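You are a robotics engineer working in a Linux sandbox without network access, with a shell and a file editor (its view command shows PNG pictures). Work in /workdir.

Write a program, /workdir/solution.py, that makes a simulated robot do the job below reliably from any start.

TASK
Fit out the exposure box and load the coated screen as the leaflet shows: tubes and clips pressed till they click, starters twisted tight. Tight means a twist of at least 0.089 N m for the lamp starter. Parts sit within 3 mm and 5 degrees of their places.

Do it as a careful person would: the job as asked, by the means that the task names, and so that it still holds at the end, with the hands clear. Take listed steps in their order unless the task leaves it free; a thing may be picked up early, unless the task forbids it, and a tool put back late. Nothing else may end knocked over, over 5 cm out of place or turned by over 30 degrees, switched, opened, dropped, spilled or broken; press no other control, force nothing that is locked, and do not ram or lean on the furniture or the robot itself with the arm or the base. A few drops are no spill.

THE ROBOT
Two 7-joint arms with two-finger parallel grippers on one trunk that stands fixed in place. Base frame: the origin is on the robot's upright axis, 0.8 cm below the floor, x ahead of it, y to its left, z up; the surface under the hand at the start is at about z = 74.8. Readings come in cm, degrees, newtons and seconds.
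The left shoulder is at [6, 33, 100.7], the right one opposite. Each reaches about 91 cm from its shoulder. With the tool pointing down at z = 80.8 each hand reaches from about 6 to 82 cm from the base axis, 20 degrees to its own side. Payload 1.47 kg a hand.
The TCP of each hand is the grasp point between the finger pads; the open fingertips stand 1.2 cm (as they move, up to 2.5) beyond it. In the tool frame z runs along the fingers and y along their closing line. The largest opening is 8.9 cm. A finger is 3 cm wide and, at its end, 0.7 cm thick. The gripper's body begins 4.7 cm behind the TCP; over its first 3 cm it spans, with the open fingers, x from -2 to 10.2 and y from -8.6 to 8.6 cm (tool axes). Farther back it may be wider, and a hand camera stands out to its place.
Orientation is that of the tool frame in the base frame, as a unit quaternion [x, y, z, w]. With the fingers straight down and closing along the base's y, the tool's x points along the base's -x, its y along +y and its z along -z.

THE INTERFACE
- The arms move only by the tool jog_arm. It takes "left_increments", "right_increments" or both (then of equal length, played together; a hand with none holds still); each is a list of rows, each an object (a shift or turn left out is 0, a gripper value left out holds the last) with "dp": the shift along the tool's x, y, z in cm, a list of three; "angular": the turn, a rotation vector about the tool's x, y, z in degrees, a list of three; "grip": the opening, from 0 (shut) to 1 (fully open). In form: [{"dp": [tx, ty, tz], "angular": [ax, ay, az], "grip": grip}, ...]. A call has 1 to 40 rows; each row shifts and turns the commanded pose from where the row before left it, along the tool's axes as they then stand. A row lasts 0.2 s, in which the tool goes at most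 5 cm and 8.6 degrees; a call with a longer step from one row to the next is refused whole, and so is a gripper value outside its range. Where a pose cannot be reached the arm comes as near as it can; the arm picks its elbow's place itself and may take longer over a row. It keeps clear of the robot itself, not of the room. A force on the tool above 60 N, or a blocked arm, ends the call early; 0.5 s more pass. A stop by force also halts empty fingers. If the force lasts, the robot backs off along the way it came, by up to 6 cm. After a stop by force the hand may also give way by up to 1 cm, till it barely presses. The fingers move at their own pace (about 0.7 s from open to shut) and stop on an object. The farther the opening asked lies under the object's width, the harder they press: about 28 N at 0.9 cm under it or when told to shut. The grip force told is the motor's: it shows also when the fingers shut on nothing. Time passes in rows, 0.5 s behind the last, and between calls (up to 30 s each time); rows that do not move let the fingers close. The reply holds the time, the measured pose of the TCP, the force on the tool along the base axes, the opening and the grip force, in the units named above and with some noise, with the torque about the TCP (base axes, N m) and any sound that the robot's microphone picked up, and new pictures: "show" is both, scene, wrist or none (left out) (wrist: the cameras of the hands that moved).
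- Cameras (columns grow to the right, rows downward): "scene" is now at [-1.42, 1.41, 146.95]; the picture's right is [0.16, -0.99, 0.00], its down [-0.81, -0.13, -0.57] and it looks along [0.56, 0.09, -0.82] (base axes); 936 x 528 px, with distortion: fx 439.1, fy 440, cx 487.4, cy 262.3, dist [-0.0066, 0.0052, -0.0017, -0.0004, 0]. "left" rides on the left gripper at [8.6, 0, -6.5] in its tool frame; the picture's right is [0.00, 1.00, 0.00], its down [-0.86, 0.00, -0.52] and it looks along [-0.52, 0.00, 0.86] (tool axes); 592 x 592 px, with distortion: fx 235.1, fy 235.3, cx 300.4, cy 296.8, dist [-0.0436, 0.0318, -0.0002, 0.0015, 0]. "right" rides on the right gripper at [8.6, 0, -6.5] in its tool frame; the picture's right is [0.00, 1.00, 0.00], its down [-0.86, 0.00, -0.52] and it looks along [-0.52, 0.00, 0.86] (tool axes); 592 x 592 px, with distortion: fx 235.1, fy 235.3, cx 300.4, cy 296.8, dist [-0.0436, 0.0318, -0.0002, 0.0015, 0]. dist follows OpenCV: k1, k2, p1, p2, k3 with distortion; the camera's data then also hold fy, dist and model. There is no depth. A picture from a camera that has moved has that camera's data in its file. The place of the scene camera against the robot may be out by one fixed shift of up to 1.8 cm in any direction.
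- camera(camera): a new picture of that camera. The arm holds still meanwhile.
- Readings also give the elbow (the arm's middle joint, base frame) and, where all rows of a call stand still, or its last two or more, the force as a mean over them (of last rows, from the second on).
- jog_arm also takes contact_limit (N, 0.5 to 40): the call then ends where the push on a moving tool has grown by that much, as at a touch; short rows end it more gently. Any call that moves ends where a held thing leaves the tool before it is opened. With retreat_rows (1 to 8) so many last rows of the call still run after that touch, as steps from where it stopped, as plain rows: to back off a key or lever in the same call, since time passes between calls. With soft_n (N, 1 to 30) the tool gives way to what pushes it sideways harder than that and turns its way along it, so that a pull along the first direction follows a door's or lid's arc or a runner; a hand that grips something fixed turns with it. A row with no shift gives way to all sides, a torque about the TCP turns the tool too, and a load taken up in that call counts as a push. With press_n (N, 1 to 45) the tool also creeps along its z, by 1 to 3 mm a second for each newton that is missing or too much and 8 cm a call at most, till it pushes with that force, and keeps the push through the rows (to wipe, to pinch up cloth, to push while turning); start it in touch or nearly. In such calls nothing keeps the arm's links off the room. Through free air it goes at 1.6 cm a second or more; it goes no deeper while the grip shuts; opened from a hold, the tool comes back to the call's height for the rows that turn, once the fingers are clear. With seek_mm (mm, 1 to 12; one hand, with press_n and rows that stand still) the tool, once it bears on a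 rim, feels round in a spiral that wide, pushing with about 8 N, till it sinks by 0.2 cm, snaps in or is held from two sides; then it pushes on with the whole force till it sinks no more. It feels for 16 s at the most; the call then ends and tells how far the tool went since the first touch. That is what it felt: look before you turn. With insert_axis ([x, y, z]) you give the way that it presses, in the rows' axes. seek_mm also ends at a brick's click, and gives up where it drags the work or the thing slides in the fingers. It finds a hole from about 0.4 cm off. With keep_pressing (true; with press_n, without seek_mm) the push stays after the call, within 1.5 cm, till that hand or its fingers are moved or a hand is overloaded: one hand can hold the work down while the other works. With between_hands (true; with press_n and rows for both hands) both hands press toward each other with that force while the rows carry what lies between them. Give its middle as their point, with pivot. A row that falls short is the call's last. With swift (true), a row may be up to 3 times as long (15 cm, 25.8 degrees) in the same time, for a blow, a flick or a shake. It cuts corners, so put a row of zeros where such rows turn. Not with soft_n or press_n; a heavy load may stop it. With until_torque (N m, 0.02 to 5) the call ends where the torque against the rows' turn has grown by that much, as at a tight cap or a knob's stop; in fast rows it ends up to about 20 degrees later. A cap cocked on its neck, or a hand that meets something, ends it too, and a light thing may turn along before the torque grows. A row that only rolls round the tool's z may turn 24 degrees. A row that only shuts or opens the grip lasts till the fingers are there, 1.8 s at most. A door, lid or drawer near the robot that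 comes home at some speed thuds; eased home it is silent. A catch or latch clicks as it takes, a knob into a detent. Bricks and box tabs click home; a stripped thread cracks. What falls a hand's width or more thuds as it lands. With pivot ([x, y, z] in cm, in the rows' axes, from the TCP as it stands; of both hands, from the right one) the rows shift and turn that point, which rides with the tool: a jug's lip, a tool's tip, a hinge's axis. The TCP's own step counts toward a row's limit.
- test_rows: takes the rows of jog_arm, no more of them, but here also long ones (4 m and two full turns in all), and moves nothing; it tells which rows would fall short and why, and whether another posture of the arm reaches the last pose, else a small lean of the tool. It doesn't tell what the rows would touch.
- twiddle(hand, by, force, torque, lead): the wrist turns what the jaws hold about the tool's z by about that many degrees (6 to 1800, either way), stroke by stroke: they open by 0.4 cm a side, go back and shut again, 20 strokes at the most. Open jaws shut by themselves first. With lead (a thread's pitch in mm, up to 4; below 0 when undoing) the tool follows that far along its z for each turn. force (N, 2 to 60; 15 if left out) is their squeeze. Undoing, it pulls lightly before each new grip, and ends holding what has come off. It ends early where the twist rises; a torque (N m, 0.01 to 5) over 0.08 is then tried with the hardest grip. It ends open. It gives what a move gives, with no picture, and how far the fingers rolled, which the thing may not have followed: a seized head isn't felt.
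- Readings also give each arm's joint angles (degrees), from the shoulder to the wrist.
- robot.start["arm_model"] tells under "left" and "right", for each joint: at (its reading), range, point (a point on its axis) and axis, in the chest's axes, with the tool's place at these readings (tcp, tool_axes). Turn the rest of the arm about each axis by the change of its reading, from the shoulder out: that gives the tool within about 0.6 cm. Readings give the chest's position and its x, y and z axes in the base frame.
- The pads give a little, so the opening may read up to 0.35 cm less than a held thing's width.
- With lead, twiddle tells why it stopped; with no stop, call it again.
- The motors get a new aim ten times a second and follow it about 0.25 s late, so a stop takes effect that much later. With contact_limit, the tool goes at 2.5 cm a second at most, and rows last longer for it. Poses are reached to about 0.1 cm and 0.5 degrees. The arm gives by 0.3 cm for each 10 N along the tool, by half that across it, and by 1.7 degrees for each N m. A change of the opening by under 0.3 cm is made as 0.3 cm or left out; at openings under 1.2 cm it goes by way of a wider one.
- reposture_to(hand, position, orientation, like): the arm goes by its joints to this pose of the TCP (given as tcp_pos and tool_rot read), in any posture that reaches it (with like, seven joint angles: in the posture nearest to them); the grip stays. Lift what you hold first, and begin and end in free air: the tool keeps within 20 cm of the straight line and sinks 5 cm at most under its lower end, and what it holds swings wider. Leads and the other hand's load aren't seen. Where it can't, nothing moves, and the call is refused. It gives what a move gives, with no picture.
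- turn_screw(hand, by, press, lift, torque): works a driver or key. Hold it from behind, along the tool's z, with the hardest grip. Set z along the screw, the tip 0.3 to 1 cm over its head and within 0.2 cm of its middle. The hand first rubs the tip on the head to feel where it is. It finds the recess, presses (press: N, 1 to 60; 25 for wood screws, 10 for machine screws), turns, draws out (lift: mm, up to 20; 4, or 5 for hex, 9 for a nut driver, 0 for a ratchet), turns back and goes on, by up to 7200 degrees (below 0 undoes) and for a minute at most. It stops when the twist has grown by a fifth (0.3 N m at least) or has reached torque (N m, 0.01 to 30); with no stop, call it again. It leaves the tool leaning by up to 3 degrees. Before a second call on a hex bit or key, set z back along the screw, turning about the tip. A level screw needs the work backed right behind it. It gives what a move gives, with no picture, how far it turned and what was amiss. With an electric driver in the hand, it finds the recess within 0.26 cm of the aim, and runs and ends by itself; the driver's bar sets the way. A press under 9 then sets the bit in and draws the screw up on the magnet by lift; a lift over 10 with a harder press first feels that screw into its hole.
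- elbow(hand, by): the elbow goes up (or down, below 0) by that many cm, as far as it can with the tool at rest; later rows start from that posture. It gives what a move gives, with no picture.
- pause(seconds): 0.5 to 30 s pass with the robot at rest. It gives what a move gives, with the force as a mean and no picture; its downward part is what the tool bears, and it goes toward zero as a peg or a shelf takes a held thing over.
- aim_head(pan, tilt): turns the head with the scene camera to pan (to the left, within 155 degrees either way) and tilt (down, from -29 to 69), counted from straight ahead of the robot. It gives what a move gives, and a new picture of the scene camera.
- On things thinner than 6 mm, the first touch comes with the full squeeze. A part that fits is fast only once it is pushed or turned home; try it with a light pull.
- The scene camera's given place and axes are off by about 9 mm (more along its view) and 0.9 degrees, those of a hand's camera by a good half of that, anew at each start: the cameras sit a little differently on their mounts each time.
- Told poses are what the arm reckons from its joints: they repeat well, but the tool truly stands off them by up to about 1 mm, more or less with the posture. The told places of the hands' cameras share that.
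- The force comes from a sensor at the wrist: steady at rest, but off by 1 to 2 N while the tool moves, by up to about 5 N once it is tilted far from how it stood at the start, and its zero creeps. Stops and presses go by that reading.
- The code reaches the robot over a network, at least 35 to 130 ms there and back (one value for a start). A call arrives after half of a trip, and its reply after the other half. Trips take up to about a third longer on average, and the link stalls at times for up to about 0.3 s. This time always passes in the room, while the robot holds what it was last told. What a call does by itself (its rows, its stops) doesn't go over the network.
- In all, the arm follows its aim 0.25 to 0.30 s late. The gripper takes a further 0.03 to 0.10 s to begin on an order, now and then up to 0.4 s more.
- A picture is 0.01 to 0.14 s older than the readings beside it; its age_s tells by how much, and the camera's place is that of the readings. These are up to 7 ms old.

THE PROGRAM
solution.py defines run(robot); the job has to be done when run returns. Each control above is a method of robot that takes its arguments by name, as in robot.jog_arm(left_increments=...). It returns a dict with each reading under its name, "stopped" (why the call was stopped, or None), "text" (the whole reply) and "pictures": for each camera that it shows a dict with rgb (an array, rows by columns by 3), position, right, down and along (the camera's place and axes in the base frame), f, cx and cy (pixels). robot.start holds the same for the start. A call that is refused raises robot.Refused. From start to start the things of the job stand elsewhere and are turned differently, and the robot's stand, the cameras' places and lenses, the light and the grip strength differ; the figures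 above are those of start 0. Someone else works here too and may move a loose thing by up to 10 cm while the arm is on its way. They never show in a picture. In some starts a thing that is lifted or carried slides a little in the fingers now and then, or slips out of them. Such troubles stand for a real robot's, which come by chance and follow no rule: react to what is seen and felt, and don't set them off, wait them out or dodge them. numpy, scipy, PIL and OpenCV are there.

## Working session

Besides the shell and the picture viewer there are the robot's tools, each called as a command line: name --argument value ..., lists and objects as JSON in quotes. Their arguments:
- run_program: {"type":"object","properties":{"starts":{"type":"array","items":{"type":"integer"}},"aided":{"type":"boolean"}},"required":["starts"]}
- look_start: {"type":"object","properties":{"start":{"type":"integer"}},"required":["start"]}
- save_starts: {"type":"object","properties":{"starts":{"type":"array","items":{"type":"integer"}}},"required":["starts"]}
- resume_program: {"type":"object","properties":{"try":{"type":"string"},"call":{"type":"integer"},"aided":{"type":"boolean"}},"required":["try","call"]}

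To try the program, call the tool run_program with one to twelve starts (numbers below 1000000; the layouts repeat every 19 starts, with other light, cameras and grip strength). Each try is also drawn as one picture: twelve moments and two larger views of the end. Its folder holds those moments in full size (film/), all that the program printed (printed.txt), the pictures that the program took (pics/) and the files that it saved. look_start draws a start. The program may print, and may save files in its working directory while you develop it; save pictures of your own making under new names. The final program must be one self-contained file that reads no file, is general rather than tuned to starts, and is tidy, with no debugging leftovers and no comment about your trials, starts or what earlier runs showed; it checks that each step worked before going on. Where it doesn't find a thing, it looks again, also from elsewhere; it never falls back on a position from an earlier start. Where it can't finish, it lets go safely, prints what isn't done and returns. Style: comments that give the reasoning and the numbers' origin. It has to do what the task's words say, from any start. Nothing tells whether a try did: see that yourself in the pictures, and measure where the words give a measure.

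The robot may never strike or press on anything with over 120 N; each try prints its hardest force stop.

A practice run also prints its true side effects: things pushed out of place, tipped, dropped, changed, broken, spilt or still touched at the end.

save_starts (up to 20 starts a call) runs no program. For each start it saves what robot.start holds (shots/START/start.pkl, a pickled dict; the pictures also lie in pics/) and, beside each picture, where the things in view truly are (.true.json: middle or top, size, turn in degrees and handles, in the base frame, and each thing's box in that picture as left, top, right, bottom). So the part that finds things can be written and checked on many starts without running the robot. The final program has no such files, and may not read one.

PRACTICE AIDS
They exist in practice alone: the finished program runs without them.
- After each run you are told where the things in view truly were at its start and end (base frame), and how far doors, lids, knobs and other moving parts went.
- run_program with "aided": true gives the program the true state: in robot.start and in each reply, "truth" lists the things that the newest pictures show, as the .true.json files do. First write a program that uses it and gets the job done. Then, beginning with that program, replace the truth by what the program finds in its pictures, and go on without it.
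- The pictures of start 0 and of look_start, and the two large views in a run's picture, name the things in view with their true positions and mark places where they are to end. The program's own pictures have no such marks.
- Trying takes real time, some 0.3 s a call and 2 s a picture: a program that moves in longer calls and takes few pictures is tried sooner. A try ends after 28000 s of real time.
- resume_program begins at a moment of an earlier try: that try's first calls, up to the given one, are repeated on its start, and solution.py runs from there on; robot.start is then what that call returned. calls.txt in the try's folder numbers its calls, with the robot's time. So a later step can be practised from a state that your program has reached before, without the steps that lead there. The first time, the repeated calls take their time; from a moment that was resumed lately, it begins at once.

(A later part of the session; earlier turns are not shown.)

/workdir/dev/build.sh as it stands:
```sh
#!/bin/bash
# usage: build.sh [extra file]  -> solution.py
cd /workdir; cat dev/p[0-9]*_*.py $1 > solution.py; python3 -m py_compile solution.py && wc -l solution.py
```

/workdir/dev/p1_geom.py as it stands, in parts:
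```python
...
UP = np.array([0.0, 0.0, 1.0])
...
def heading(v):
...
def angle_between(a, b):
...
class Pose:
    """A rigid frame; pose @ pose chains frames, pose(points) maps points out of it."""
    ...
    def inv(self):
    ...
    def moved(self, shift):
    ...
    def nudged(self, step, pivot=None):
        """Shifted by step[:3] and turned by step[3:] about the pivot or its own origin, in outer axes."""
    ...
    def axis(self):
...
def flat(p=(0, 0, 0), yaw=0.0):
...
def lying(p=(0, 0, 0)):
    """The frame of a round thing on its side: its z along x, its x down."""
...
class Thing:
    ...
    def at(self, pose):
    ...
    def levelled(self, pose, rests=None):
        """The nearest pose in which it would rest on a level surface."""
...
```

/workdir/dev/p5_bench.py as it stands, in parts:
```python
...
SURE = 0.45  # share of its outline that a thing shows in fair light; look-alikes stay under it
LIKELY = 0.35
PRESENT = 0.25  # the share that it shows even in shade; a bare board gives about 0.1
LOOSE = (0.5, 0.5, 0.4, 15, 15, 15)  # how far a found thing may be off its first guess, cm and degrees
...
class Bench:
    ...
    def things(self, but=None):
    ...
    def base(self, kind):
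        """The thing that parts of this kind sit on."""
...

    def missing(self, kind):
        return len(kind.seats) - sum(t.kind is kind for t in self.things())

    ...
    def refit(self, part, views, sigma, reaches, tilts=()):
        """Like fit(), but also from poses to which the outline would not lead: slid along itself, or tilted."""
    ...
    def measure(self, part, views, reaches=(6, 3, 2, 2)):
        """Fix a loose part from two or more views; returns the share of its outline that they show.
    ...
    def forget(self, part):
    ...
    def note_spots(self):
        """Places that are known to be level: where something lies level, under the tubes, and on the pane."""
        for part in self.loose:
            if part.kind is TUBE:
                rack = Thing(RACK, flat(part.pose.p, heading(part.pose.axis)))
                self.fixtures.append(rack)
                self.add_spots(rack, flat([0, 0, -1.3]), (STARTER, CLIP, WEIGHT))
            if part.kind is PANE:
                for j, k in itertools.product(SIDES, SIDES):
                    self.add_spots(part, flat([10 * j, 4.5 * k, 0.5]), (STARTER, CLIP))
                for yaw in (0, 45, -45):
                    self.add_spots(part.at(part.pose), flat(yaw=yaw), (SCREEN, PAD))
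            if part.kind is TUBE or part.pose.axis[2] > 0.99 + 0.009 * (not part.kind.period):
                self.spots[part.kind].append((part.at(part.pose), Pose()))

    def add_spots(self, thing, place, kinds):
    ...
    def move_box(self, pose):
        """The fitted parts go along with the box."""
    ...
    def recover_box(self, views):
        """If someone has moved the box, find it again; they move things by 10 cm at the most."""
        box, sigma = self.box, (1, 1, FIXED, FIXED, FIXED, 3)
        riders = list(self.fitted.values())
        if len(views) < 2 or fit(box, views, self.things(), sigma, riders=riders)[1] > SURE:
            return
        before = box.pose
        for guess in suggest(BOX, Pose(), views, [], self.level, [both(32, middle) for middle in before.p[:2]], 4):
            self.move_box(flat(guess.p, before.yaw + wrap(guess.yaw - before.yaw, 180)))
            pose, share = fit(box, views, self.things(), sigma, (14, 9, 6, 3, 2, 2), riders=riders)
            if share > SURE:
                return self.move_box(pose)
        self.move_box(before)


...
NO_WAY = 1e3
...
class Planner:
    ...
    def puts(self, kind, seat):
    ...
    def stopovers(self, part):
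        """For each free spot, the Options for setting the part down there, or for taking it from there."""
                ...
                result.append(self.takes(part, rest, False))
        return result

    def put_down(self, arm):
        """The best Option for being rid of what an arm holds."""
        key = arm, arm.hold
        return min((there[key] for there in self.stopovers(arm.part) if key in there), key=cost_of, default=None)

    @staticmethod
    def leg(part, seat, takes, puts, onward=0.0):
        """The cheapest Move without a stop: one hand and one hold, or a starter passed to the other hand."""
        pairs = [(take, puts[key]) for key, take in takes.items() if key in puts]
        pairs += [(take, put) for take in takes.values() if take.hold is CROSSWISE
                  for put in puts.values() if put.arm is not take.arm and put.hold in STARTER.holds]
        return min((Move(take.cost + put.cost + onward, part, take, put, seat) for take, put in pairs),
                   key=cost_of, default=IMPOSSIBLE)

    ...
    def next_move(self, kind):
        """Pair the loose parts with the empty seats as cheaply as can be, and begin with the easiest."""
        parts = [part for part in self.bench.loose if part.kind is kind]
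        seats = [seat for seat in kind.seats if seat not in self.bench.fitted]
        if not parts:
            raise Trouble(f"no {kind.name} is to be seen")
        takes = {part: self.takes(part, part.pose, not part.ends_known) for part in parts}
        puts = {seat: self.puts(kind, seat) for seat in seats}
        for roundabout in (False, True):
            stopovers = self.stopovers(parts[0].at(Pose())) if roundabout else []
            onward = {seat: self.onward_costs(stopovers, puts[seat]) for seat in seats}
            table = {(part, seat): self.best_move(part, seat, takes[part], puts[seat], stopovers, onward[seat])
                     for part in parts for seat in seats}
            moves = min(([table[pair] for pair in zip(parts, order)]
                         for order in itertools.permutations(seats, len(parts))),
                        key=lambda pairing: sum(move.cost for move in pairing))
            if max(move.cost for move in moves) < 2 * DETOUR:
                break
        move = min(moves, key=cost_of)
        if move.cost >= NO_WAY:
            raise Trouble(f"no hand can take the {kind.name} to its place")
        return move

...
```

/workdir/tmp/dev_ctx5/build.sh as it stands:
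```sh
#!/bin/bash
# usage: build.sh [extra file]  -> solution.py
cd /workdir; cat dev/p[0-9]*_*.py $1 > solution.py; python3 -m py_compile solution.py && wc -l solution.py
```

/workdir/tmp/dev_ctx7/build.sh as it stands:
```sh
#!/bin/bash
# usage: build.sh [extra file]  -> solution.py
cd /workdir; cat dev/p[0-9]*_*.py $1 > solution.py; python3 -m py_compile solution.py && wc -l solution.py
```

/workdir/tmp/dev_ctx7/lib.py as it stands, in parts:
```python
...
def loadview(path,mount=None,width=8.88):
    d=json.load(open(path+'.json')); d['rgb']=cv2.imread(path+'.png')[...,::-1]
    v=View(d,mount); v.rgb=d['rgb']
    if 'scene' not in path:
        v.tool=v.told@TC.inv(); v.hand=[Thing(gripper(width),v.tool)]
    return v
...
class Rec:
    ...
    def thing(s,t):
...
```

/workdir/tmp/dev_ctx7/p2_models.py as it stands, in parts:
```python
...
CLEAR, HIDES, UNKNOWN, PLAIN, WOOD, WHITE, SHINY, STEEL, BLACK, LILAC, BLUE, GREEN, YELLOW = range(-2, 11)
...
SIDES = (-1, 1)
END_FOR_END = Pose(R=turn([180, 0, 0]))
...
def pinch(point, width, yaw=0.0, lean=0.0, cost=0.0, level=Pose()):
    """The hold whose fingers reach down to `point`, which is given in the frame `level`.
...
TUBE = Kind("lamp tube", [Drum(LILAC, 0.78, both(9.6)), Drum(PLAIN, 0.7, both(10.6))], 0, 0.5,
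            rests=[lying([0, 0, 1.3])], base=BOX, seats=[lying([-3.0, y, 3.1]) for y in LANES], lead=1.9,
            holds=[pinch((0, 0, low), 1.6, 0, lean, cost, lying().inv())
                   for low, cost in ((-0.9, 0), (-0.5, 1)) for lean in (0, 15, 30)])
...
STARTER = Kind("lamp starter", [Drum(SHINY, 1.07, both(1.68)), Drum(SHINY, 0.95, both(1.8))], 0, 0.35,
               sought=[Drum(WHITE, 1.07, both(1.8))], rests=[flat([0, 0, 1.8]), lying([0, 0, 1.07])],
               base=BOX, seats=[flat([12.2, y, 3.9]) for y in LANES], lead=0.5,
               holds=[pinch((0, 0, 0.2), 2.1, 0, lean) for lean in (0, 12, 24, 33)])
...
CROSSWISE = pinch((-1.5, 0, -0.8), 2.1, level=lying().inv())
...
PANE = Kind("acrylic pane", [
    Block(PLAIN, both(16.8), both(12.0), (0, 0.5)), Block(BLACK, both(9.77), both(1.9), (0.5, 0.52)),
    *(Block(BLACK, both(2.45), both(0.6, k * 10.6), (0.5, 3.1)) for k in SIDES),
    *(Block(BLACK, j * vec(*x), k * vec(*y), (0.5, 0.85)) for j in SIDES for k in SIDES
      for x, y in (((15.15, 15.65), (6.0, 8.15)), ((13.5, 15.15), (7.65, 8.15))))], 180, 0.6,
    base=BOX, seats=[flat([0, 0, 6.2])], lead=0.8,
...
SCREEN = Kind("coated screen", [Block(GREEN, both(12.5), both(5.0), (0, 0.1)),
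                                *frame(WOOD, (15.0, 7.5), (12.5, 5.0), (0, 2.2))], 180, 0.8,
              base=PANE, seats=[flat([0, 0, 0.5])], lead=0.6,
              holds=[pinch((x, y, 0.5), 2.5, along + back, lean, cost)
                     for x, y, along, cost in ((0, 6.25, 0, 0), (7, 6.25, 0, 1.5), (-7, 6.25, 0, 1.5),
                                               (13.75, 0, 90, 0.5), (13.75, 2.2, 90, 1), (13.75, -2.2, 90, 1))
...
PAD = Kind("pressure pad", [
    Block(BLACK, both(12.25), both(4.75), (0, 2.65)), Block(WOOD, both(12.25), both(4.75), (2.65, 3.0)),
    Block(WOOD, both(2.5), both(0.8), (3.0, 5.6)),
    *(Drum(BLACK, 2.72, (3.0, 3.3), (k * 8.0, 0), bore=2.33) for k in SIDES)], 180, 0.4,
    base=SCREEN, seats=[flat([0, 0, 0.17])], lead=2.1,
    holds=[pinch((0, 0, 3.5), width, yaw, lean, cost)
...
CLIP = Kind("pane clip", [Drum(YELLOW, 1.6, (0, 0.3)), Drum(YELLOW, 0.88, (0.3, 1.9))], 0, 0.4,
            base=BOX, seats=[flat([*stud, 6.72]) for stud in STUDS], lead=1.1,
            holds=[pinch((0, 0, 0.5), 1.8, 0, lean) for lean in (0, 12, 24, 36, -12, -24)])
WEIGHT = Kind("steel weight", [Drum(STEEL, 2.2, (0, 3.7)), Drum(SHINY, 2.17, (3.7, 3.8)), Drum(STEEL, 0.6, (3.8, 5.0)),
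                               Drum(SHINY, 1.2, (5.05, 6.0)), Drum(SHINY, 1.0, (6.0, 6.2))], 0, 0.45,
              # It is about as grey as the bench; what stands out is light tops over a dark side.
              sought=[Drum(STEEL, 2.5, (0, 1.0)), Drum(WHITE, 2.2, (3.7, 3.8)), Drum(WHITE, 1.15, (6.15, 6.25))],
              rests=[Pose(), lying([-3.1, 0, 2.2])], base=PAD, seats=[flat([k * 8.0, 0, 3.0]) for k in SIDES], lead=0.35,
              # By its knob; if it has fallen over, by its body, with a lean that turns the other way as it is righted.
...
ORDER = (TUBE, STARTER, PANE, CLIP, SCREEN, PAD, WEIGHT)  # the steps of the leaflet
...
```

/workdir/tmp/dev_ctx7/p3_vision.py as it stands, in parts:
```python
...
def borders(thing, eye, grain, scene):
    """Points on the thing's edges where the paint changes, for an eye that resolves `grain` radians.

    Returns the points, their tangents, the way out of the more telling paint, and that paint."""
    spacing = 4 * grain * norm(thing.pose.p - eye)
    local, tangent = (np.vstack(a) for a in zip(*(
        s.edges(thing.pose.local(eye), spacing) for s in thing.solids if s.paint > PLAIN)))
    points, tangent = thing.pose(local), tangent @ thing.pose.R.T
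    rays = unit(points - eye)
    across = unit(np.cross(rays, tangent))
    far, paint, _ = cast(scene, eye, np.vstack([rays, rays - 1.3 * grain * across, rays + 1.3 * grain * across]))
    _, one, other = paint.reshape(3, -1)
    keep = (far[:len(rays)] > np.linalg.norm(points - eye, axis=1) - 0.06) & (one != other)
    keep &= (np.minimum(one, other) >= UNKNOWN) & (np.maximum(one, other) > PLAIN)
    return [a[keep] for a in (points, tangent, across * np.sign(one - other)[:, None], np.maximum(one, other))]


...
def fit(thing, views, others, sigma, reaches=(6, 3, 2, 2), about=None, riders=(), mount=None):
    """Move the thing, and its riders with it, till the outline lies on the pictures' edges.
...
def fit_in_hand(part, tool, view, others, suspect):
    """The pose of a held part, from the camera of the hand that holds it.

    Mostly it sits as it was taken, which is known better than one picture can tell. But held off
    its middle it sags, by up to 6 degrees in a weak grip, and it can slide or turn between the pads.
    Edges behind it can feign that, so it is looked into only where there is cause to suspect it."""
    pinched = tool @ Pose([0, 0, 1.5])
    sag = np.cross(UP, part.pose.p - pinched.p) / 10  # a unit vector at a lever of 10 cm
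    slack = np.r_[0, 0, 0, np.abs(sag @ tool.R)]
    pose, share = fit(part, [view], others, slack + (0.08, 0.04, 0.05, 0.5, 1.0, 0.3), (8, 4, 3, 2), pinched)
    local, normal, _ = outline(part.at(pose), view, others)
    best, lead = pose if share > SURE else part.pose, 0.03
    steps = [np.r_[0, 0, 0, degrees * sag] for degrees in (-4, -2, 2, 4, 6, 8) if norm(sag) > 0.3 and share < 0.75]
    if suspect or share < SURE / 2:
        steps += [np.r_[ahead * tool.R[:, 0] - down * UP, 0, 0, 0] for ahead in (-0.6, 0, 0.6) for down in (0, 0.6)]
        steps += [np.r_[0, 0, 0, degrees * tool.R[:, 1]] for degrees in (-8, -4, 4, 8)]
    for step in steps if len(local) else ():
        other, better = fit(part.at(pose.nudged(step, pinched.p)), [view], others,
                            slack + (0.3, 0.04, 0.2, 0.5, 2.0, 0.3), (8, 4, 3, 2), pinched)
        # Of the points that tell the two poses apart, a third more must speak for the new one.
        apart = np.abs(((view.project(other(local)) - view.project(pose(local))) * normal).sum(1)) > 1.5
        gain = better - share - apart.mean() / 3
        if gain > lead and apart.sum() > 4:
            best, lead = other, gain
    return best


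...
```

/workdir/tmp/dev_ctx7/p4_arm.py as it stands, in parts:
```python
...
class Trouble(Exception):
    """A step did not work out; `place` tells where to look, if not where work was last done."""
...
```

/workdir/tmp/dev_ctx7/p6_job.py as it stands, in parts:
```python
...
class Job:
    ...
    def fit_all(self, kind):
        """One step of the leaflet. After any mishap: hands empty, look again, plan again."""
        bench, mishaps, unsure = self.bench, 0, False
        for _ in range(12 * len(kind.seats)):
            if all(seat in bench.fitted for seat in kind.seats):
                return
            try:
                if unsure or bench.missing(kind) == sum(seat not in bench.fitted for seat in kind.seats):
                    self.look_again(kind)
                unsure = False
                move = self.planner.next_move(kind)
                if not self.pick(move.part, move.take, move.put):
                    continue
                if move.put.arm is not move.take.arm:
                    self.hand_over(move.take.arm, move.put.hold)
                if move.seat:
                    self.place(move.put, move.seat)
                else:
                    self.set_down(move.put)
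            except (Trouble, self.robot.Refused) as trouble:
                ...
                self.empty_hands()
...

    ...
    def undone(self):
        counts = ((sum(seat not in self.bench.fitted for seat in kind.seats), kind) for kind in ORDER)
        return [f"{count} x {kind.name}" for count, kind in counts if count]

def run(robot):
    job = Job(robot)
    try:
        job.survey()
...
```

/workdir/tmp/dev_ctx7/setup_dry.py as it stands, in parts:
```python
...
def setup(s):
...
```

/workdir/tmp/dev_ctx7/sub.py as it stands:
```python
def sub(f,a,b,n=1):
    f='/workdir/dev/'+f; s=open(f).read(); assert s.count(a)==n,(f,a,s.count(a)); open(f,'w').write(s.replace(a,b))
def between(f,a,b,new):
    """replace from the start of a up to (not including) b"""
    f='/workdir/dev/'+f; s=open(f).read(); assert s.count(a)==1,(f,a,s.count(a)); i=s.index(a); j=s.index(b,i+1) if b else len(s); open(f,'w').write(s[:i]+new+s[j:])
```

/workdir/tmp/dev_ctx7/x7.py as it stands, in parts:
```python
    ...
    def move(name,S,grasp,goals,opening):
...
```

View /workdir/tmp/a.png

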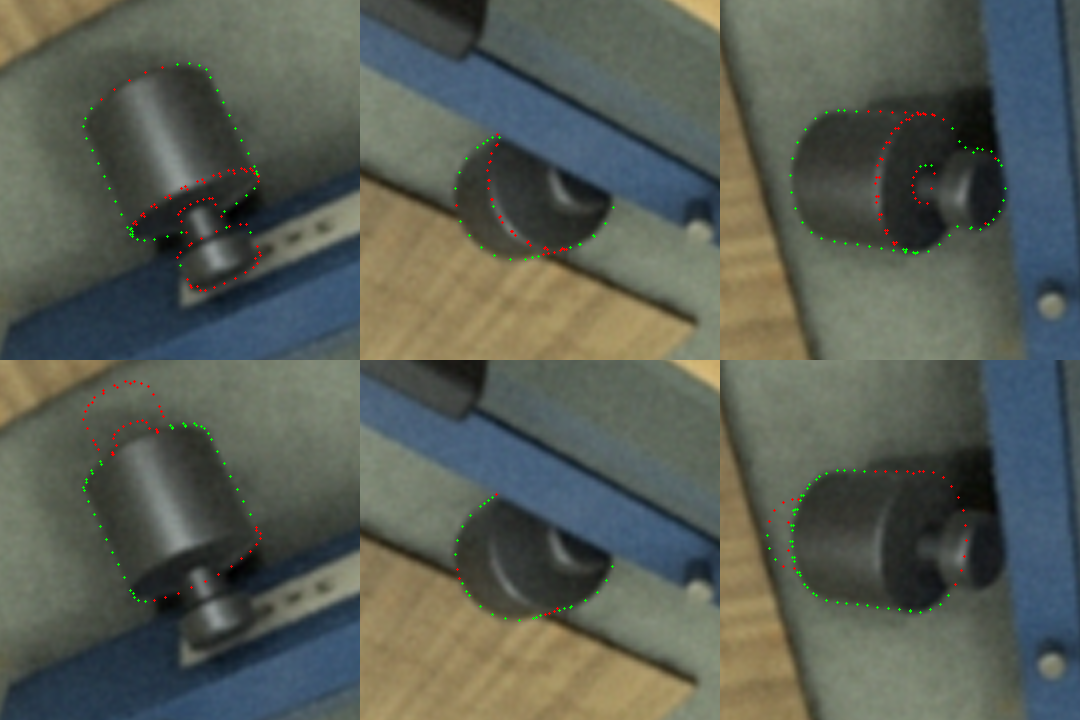

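```bash
cd /workdir && export OMP_NUM_THREADS=1 OPENBLAS_NUM_THREADS=1 && cat > /tmp/e.py <<'EOF'
import sys; sys.path.insert(0,'/workdir/dev')
from sub import *
between('p5_bench.py','''    def refit(''','''    def measure(''','''    def refit(self, part, views, sigma, reaches, tilts=()):
        """Like fit(), but also from poses to which the outline would not lead: slid along itself, or tilted."""
        def attempt(start):
            """A pose that reaches into the bench hides a part of its outline there, and must not gain by that."""
            pose, share = fit(part.at(start), views, self.things(part), sigma, reaches)
            return pose, share / 2 if tilts and pose(part.cloud)[:, 2].min() < self.level - 0.3 else share

        pose, share = attempt(part.pose)
        level = part.levelled(pose, part.kind.rests[:1])
        starts = [level.nudged(np.r_[0, 0, 0, flat(yaw=yaw)([tilt, 0, 0])], pose(part.solids[0].middle))
                  for tilt in tilts for yaw in range(0, 360, 60)]
        starts += [pose.moved(1.3 * k * way) for way in pose.R.T[part.hull.half > 7]
                   for k in (-4, -3, -2, -1, 1, 2, 3, 4) if share < 0.8]
        for other, better in map(attempt, starts):
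            if better > share + 0.03:
                pose, share = other, better
        return pose, share

''')
EOF
python3 /tmp/e.py; (python3 dev/trefind.py 029_start53:256:WEIGHT 029_start53:298:WEIGHT 029_start53:290:WEIGHT &  python3 dev/trefind.py  029_start59:60:PANE 029_start59:86:PANE 029_start59:273:SCREEN 029_start59:378:PAD; wait)
```

```text
029_start59:60:PANE 3 true z 4.2 tilt 9 [0.78 0.78 0.56] [] 3s
029_start59:86:PANE 3 true z 4.4 tilt 10 [0.92 0.92 0.51] [(array([-0.03,  0.07,  0.01]), 10)] 3s
029_start59:273:SCREEN 3 true z 1.8 tilt 0 [0.71 0.31 0.29] [(array([ 0.21, -0.04, -0.23]), 1)] 10s
029_start53:256:WEIGHT 3 true z 3.5 tilt 54 [0.44 0.43 0.36] [] 20s
029_start59:378:PAD 2 true z 3.4 tilt 0 [0.97 0.96 0.38] [(array([ 0.01,  0.03, -0.11]), 0)] 5s
029_start53:298:WEIGHT 3 true z 3.5 tilt 54 [0.5  0.43 0.42] [] 18s
029_start53:290:WEIGHT 12 true z 3.5 tilt 54 [0.47 0.46 0.45] [(array([-0.  , -1.88, -1.22]), 123)] 40s
```

```bash
cd /workdir && export OMP_NUM_THREADS=1 OPENBLAS_NUM_THREADS=1 && cat > /tmp/e.py <<'EOF'
import sys; sys.path.insert(0,'/workdir/dev')
from sub import *
sub('p3_vision.py','''    _, one, other = paint.reshape(3, -1)
''','''    if thing.kind is WEIGHT and thing.pose.axis[2] < 0.9:  # its tops shine only while they mirror the ceiling
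        paint[paint == SHINY] = STEEL
    _, one, other = paint.reshape(3, -1)
''')
between('p5_bench.py','''        if len(views) < 2 or fit(box, views, self.things(), sigma, riders=riders)[1] > SURE:''','''        before = box.pose
''','''        if len(views) < 2:
            return None
        pose, share = fit(box, views, self.things(), sigma, riders=riders)
        if share > SURE:
            return self.move_box(pose)
''')
sub('p5_bench.py','''        self.move_box(before)
''','''        return self.move_box(before)
''')
EOF
python3 /tmp/e.py; (python3 dev/trefind.py 029_start53:256:WEIGHT 029_start53:298:WEIGHT  &  python3 dev/trefind.py 029_start53:290:WEIGHT 029_start47:242:WEIGHT; wait); ls /tmp/t4.py; cat /tmp/t4.py
```

```text
029_start53:256:WEIGHT 3 true z 3.5 tilt 54 [0.59 0.54 0.53] [(array([ 0.07,  0.18, -0.02]), 55)] 21s
029_start53:298:WEIGHT 3 true z 3.5 tilt 54 [0.6  0.56 0.5 ] [(array([ 0.07,  0.19, -0.  ]), 56)] 13s
029_start53:290:WEIGHT 12 true z 3.5 tilt 54 [0.53 0.53 0.52] [(array([-0.02,  0.16,  0.18]), 55)] 39s
029_start47:242:WEIGHT 2 true z 3.7 tilt 0 [0.65 0.6  0.52] [(array([ 0.09, -0.02,  0.06]), 0)] 3s
/tmp/t4.py
import sys,time; sys.path.insert(0,'dev')
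from lib import *
cv2.setNumThreads(1)
for s in map(int,sys.argv[1:]):
    sc,V,T=survey_views(s); B=Bench(); t0=time.time()
    B.box=B.find(BOX,[sc],1,[0],(2,2,1,FIXED,FIXED,4))[0]
    lf=B.find(LEAFLET,[sc],1,[0],(2,2,.5,FIXED,FIXED,6),((B.box.pose.p[0]+10,110),both(45,B.box.pose.p[1]))); B.fixtures+=lf
    yaw0=wrap(B.box.pose.yaw-T[0]['yaw'])
    if abs(yaw0)>90: B.box.pose=B.box.pose@flat(yaw=180)
    for side,ids in (('left',(0,1,2,3)),('right',(1,2,3,4))):
        W=[V[side][i] for i in ids]
        B.box.pose,sh=fit(B.box,W,[],(2,2,2,.01,.01,3) if side=='left' else (.1,.1,.05,FIXED,FIXED,.2),(32,20,14,10,6,4,3,2,2),mount=W[0].mount)
    of=B.find; M=[]
    def find(kind,*a,**k):
        r=of(kind,*a,**k); mid=kind.at(Pose()).hull.middle; tr=[t['centre'] for t in T if t['name']==kind.name]
        good=[max([sh for p,sh in B.tried if norm(p(mid)-c)<.6],default=0) for c in tr]; bad=[sh for p,sh in B.tried if min(norm(p(mid)-c) for c in tr)>2*kind.at(Pose()).hull.half.max()]
        if kind is STARTER: M.extend('%s%.2f'%((p.p-B.box.pose.p).round(0),sh)+min(B.things(),key=lambda t:t.distance(p.p[None])[0]).kind.name[-4:]+'%.1f'%min(t.distance(p(kind.at(p).cloud)).min() for t in B.things()) for p,sh in B.tried if sh>.4 and min(norm(p(mid)-c) for c in tr)>3.6)
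        M.append('%d/%d'%(100*min(good),100*max(bad,default=0))); return r
    B.find=find
    B.review(V['left']+V['right']); o=[]
    for t in T[1:]:
        c=[(norm(p.pose(p.hull.middle)-t['centre']),angle_between(p.pose.axis,UP)) for p in B.loose if p.kind.name==t['name']]
        e,tl=min(c) if c else (99,0); o.append('%s%.2f%s'%(t['name'].split()[1][:2],e,'' if tl%90<0.01 else '(%.0f/%d)'%(tl,t['tilt'])))
    print(s,'%.0f'%yaw0,[l.pose.p for l in lf],*[x for x in o if float(x[2:6])>.25],*M)
    if lf: pickle.dump([(t.kind.name,t.pose.p,t.pose.R) for t in B.things() if t.kind],open(f'data/{s}/found.pkl','wb'))
```

```bash
cd /workdir && export OMP_NUM_THREADS=1 OPENBLAS_NUM_THREADS=1 && (timeout 500 python3 /tmp/t4.py 20 23 29 30 31 & timeout 500 python3 /tmp/t4.py 32 33 34 35 36; wait)
```

```text
Traceback (most recent call last):
  File "/tmp/t4.py", line 12, in <module>
    B.box.pose,sh=fit(B.box,W,[],(2,2,2,.01,.01,3) if side=='left' else (.1,.1,.05,FIXED,FIXED,.2),(32,20,14,10,6,4,3,2,2),mount=W[0].mount)
                  ~~~^^^^^^^^^^^^^^^^^^^^^^^^^^^^^^^^^^^^^^^^^^^^^^^^^^^^^^^^^^^^^^^^^^^^^^^^^^^^^^^^^^^^^^^^^^^^^^^^^^^^^^^^^^^^^^^^^^^^^^^
  File "all_src", line 624, in fit
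  File "all_src", line 562, in outline
  File "all_src", line 546, in borders
ValueError: not enough values to unpack (expected 2, got 0)
Traceback (most recent call last):
  File "/tmp/t4.py", line 12, in <module>
    B.box.pose,sh=fit(B.box,W,[],(2,2,2,.01,.01,3) if side=='left' else (.1,.1,.05,FIXED,FIXED,.2),(32,20,14,10,6,4,3,2,2),mount=W[0].mount)
                  ~~~^^^^^^^^^^^^^^^^^^^^^^^^^^^^^^^^^^^^^^^^^^^^^^^^^^^^^^^^^^^^^^^^^^^^^^^^^^^^^^^^^^^^^^^^^^^^^^^^^^^^^^^^^^^^^^^^^^^^^^^
  File "all_src", line 624, in fit
  File "all_src", line 562, in outline
  File "all_src", line 546, in borders
ValueError: not enough values to unpack (expected 2, got 0)
```

```bash
cd /workdir && export OMP_NUM_THREADS=1 OPENBLAS_NUM_THREADS=1 && sed -i 's/v.hand=\[Thing(gripper(width),v.tool)\]/v.hand=[Thing(gripper(width,BLACK if width>8 else HIDES),v.tool)]/' dev/lib.py && cp /tmp/t4.py dev/tsurvey.py && (timeout 500 python3 /tmp/t4.py 20 23 29 30 31 & timeout 500 python3 /tmp/t4.py 32 33 34 35 36; wait)
```

```text
32 -0 [array([88.3 ,  1.19, 73.42])] 80/0 84/25 75/0 80/0 74/0 67/18 72/34
33 -0 [array([86.93, 36.01, 75.39])] 79/15 82/24 59/0 72/0 72/0 59/15 82/30
34 -0 [array([82.76, 11.  , 74.96])] 71/0 89/30 74/0 58/0 74/0 62/20 74/29
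35 1 [array([73.21, 31.9 , 74.23])] 66/14 82/11 72/15 84/0 77/0 60/20 83/31
36 -0 [array([76.02, 24.95, 76.35])] 75/0 87/12 81/0 70/0 77/0 64/18 73/35
20 -0 [array([78.63, 20.14, 74.93])] 85/0 80/8 78/0 85/0 79/0 65/11 69/33
23 1 [array([91.35, -1.82, 75.43])] 72/0 89/16 79/14 76/0 73/0 65/16 76/30
29 -0 [array([81.35, 23.07, 74.53])] 65/19 84/24 69/0 77/0 76/16 61/14 73/39
30 1 [array([76.03, 40.51, 76.48])] 62/16 74/20 66/0 69/0 72/0 58/19 [-3. 23.  1.]0.43pane-0.1 66/42
31 0 [array([81.4 , -4.72, 77.18])] 80/15 87/11 78/0 71/0 76/0 65/20 77/32
```

```bash
cd /workdir && export OMP_NUM_THREADS=1 OPENBLAS_NUM_THREADS=1 && cat > /tmp/e.py <<'EOF'
import sys; sys.path.insert(0,'/workdir/dev')
from sub import *
between('p5_bench.py','''    def put_down(''','''    @staticmethod''','''    def put_down(self, arm):
        """The best Option for being rid of what an arm holds; an upside-down starter must then offer its other end."""
        def cost(put):
            takes = self.takes(part, put.pose @ END_FOR_END, False) if sockets else {}
            return put.cost + min((self.leg(None, None, takes, puts).cost for puts in sockets), default=0)

        part, key = arm.part, (arm, arm.hold)
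        sockets = [self.puts(STARTER, seat) for seat in self.bench.empty_seats(STARTER) if part.upside_down]
        return min((there[key] for there in self.stopovers(part) if key in there), key=cost, default=None)

''')
sub('p5_bench.py','''    def missing(self, kind):''','''    def empty_seats(self, kind):
        return [seat for seat in kind.seats if seat not in self.fitted]

    def missing(self, kind):''')
sub('p5_bench.py','''        seats = [seat for seat in kind.seats if seat not in self.bench.fitted]
''','''        seats = self.bench.empty_seats(kind)
''')
sub('p5_bench.py','''        if move.cost >= NO_WAY:
            raise Trouble(f"no hand can take the {kind.name} to its place")''','''        if move.cost >= NO_WAY:  # perhaps they do not lie as was thought, so they are to be sought afresh
            for part in parts:
                self.bench.forget(part)
            raise Trouble(f"no hand can take the {kind.name} to its place", parts[0].pose.p)''')
sub('p6_job.py','''            if all(seat in bench.fitted for seat in kind.seats):''','''            if not bench.empty_seats(kind):''')
sub('p6_job.py','''sum(seat not in bench.fitted for seat in kind.seats):''','''len(bench.empty_seats(kind)):''')
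between('p6_job.py','''        counts = ((sum(''','''

def run(''','''        return [f"{len(seats)} x {kind.name}" for kind in ORDER if (seats := self.bench.empty_seats(kind))]
''')
sub('p3_vision.py','if gain > lead and apart.sum() > 4:','if gain > lead and apart.sum() > 4 and better > LIKELY:')
sub('p5_bench.py','LIKELY = 0.35\n','LIKELY = 0.35  # enough where the thing is expected, or where a closer look is to follow\n')
between('p5_bench.py','''            if part.kind is PANE:
                for j, k''','''                for yaw in (0, 45''','''            if part.kind is PANE:
                kinds = (STARTER, CLIP) if part.pose.axis[2] > 0.9999 else (CLIP,)  # a starter rolls off any slope
                for j, k in itertools.product(SIDES, SIDES):
                    self.add_spots(part, flat([10 * j, 4.5 * k, 0.5]), kinds)
''')
EOF
python3 /tmp/e.py; cat > /tmp/t.py <<'EOF'
import sys,time; sys.path.insert(0,'/workdir/dev')
from setup_dry import *
for s in map(int,sys.argv[1:]):
    J,B,P=setup(s); out=[]; t0=time.time()
    for p,seat in zip([p for p in B.loose if p.kind is TUBE],TUBE.seats):
        B.loose.remove(p); p.pose=B.box.pose@seat; B.fitted[seat]=p
    B.spots[STARTER]=[x for x in B.spots[STARTER] if x[0].kind is not PANE]
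    st=[p for p in B.loose if p.kind is STARTER]; lyingn=sum(abs(p.pose.axis[2])<.5 for p in st)
    for p in st: B.loose.remove(p)
    for a in J.arms:
        part=STARTER.at(Pose([45,0,100])); part.upside_down=True; a.part=part; a.hold=CROSSWISE
        put=P.put_down(a); a.part=None
        if not put: out.append(a.side+' NOSPOT'); continue
        part.pose,part.ends_known,part.upside_down=put.pose@END_FOR_END,True,False; B.loose.append(part)
        try: m=P.next_move(STARTER); out.append('%s put %.1f next %s %.1f %s'%(a.side,put.cost,m.take.arm.side,m.cost,'' if m.seat else 'STOP'))
        except Trouble as e: out.append('FAIL')
        if part in B.loose: B.loose.remove(part)
    # lying weights
    for kind in (PANE,SCREEN,PAD):
        p=[p for p in B.loose if p.kind is kind][0]; B.loose.remove(p); p.pose=B.base(kind).pose@kind.seats[0]; B.fitted[kind.seats[0]]=p
    W=[p for p in B.loose if p.kind is WEIGHT]; B.loose.remove(W[1]); w=W[0]; p0=w.pose.p
    for yaw in (0,90,180,270):
        w.pose=flat(p0,yaw)@WEIGHT.rests[1]
        if w not in B.loose: B.loose.append(w)
        try: m=P.next_move(WEIGHT); out.append('w%.0f%s'%(m.cost,'' if m.seat else '>%.0f'%angle_between(m.put.pose.axis,UP)))
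        except Trouble: out.append('wFAIL')
    print(s,lyingn,out,'%.0fs'%(time.time()-t0),flush=True)
EOF
(timeout 550 python3 /tmp/t.py 0 1 2 3 4 5 6 7 8 & timeout 550 python3 /tmp/t.py 9 10 11 12 13 14 15 16 17 18; wait)
```

```text
9 1 ['left put 1.0 next right 2.3 ', 'right put 1.2 next left 2.2 ', 'wFAIL', 'w12', 'w10', 'w10'] 32s
0 2 ['left put 1.0 next right 3.0 ', 'right put 2.2 next right 3.0 ', 'w10', 'w22>90', 'w10', 'w10'] 33s
10 2 ['left put 1.0 next right 2.3 ', 'right put 1.1 next left 2.2 ', 'wFAIL', 'w10', 'w10', 'w10'] 33s
1 1 ['left put 1.3 next left 2.3 ', 'right put 2.0 next left 2.2 ', 'wFAIL', 'wFAIL', 'w11', 'w15'] 35s
2 2 ['left put 1.1 next right 2.3 ', 'right put 1.4 next right 2.3 ', 'wFAIL', 'w16', 'w10', 'w10'] 30s
11 1 ['left put 1.0 next right 2.3 ', 'right put 1.2 next left 2.2 ', 'wFAIL', 'w13', 'w14', 'w10'] 34s
3 1 ['left put 1.1 next right 2.4 ', 'right put 1.2 next left 2.3 ', 'wFAIL', 'w11', 'w10', 'w10'] 29s
12 0 ['left put 1.1 next left 2.5 ', 'right put 2.1 next left 2.5 ', 'w10', 'w12', 'w11', 'w10'] 30s
4 1 ['left NOSPOT', 'right put 1.7 next right 8.9 ', 'w11', 'w10', 'w11', 'w10'] 28s
13 2 ['left put 1.1 next left 2.5 ', 'right put 2.1 next left 2.5 ', 'wFAIL', 'wFAIL', 'wFAIL', 'w10'] 31s
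5 1 ['left put 1.4 next left 2.3 ', 'right put 2.0 next left 2.3 ', 'w10', 'w10', 'w10', 'w10'] 31s
14 0 ['left put 1.1 next right 2.3 ', 'right put 1.1 next right 2.5 ', 'wFAIL', 'wFAIL', 'w11', 'w10'] 33s
6 2 ['left put 1.1 next right 2.3 ', 'right put 1.1 next left 2.3 ', 'wFAIL', 'w10', 'w10', 'w10'] 33s
15 2 ['left put 1.3 next right 3.3 ', 'right put 1.8 next right 3.2 ', 'wFAIL', 'w10', 'w10', 'w10'] 31s
7 1 ['left put 1.3 next left 2.3 ', 'right put 1.2 next left 2.5 ', 'w14', 'wFAIL', 'w10', 'w10'] 31s
16 0 ['left put 1.0 next right 2.5 ', 'right put 1.6 next right 2.5 ', 'wFAIL', 'w23>90', 'w24>90', 'w10'] 32s
8 1 ['left put 1.3 next left 2.3 ', 'right put 1.4 next left 2.2 ', 'wFAIL', 'w10', 'w10', 'w10'] 32s
17 2 ['left put 1.0 next right 2.4 ', 'right put 1.2 next right 2.4 ', 'wFAIL', 'w10', 'w11', 'w10'] 30s
18 0 ['left put 1.3 next left 2.3 ', 'right put 1.5 next left 2.2 ', 'w14', 'wFAIL', 'w10', 'w10'] 28s
```

```bash
cd /workdir && export OMP_NUM_THREADS=1 OPENBLAS_NUM_THREADS=1 && cat > /tmp/e.py <<'EOF'
import sys; sys.path.insert(0,'/workdir/dev')
from sub import *
between('p5_bench.py','''                kinds = (STARTER, CLIP) if''','''                for yaw in (0, 45''','''                for j, k in itertools.product(SIDES, SIDES):
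                    self.add_spots(part, flat([10 * j, 4.5 * k, 0.5]), (STARTER, CLIP))
''')
between('p5_bench.py','''    def add_spots(''','''    def lies_at''','''    def add_spots(self, thing, place, kinds):
        """On a slope, what can roll is only laid along the fall."""
        ways = heading(UP @ thing.pose.R) + np.arange(0, 360, 90 if thing.pose.axis[2] > 0.9999 else 180)
        for kind in kinds:
            self.spots[kind] += [(thing, place @ flat(yaw=yaw) @ rest) for rest in kind.rests
                                 for yaw in ((0,) if rest.axis[2] > 0.9 else ways)]

''')
between('p2_models.py','''              # By its knob;''','''
ORDER =''','''              # By its knob. If it has fallen over, by its body: with a lean that turns the other way as
              # it is righted, or from above, to be laid down pointing a handier way first.
              holds=[*(pinch((0, 0, 4.25), 2.4, 0, lean) for lean in (0, 12, 24, 36, -12)),
                     *(pinch((0, 0, 0.8), 4.4, 0, k * lean, 1) for k in SIDES for lean in (30, 45, 58)),
                     *(pinch((2, 0, -1.2), 4.4, yaw, lean, 2, lying().inv()) for yaw in (0, 180) for lean in (0, 25))])
''')
EOF
python3 /tmp/e.py; sed -i '/B.spots\[STARTER\]=/d' /tmp/t.py; (timeout 550 python3 /tmp/t.py 1 4 13 & timeout 550 python3 /tmp/t.py 14 16 18; wait); (timeout 550 python3 dev/dry.py 0 1 2 3 4 5 6 7 8 & timeout 550 python3 dev/dry.py 9 10 11 12 13 14 15 16 17 18; wait)
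```

```text
14 0 ['left put 1.1 next right 2.3 ', 'right put 1.1 next right 2.5 ', 'w19>90', 'w18>90', 'w11', 'w10'] 39s
1 1 ['left put 1.3 next left 2.3 ', 'right put 2.0 next left 2.2 ', 'w20>90', 'w23>90', 'w11', 'w15'] 41s
16 0 ['left put 1.0 next right 2.5 ', 'right put 1.6 next right 2.5 ', 'w23>90', 'w18>90', 'w20>90', 'w10'] 40s
4 1 ['left put 1.3 next left 3.9 ', 'right put 1.7 next right 8.9 ', 'w11', 'w10', 'w11', 'w10'] 41s
13 2 ['left put 1.1 next left 2.5 ', 'right put 2.1 next left 2.5 ', 'w21>90', 'w19>90', 'w22>90', 'w10'] 43s
18 0 ['left put 1.3 next left 2.3 ', 'right put 1.5 next left 2.2 ', 'w14', 'w18>90', 'w10', 'w10'] 46s
9 [3, 3] st L:1 R:1 Rx:1  pa L:4  pa R40/40:9  26s
0 [3, 3] st L:1 Rx:2 Rx:4  pa L:3  pa R:3  26s
1 [3, 3] st L:1 R:1 Lx:2  pa L:4  pa R:2  25s
10 [3, 3] st R:1 Rx:3 R>15/15:16 Rx:2  pa L:3  pa R28/28:5  34s
2 [3, 3] st L:1 Rx:2 Rx:4  pa L15/15:6  pa L28/28:7  22s
11 [3, 3] st L:1 R:1 Rx:2  pa L:5  pa R40/40:7  25s
3 [3, 3] st R:1 Rx:1 R:2  pa L:5  pa R15/15:5  20s
12 [3, 3] st R:1 R:1 R:1  pa L:3  pa R:0  24s
4 [3, 3] st R12/12:4 R24/24:7 Rx0/24:7  pa L15/15:5  pa R:0  24s
13 [3, 3] st R:1 Rx:1 Rx:5  pa L15/15:6  pa R15/15:3  24s
5 [3, 3] st R:1 R:1 Rx:4  pa L:4  pa R15/15:3  22s
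14 [3, 3] st L:1 L:1 L:1  pa L:3  pa L40/40:9  22s
6 [3, 3] st L:1 L>:10 Lx:2 Rx:5  pa L:3  pa R28/28:5  30s
15 [3, 3] st Rx:1 Rx:2 L12/12:4  pa L:3  pa R15/15:5  21s
7 [3, 3] st R:1 R:1 Rx:4  pa L:4  pa R:0  21s
16 [3, 3] st L:1 L:1 L:1  pa L:3  pa R28/28:6  21s
17 [3, 3] st L:1 Rx:1 Rx:2  pa L:4  pa R28/28:5  20s
8 [3, 3] st L:1 R:1 L>:9 Lx:2  pa L:4  pa R15/15:3  30s
18 [3, 3] st R:1 L:1 R:1  pa L:3  pa R15/15:3  20s
```

```bash
cd /workdir && dev/build.sh dev/dbg.py
```

```text
1948 solution.py
```

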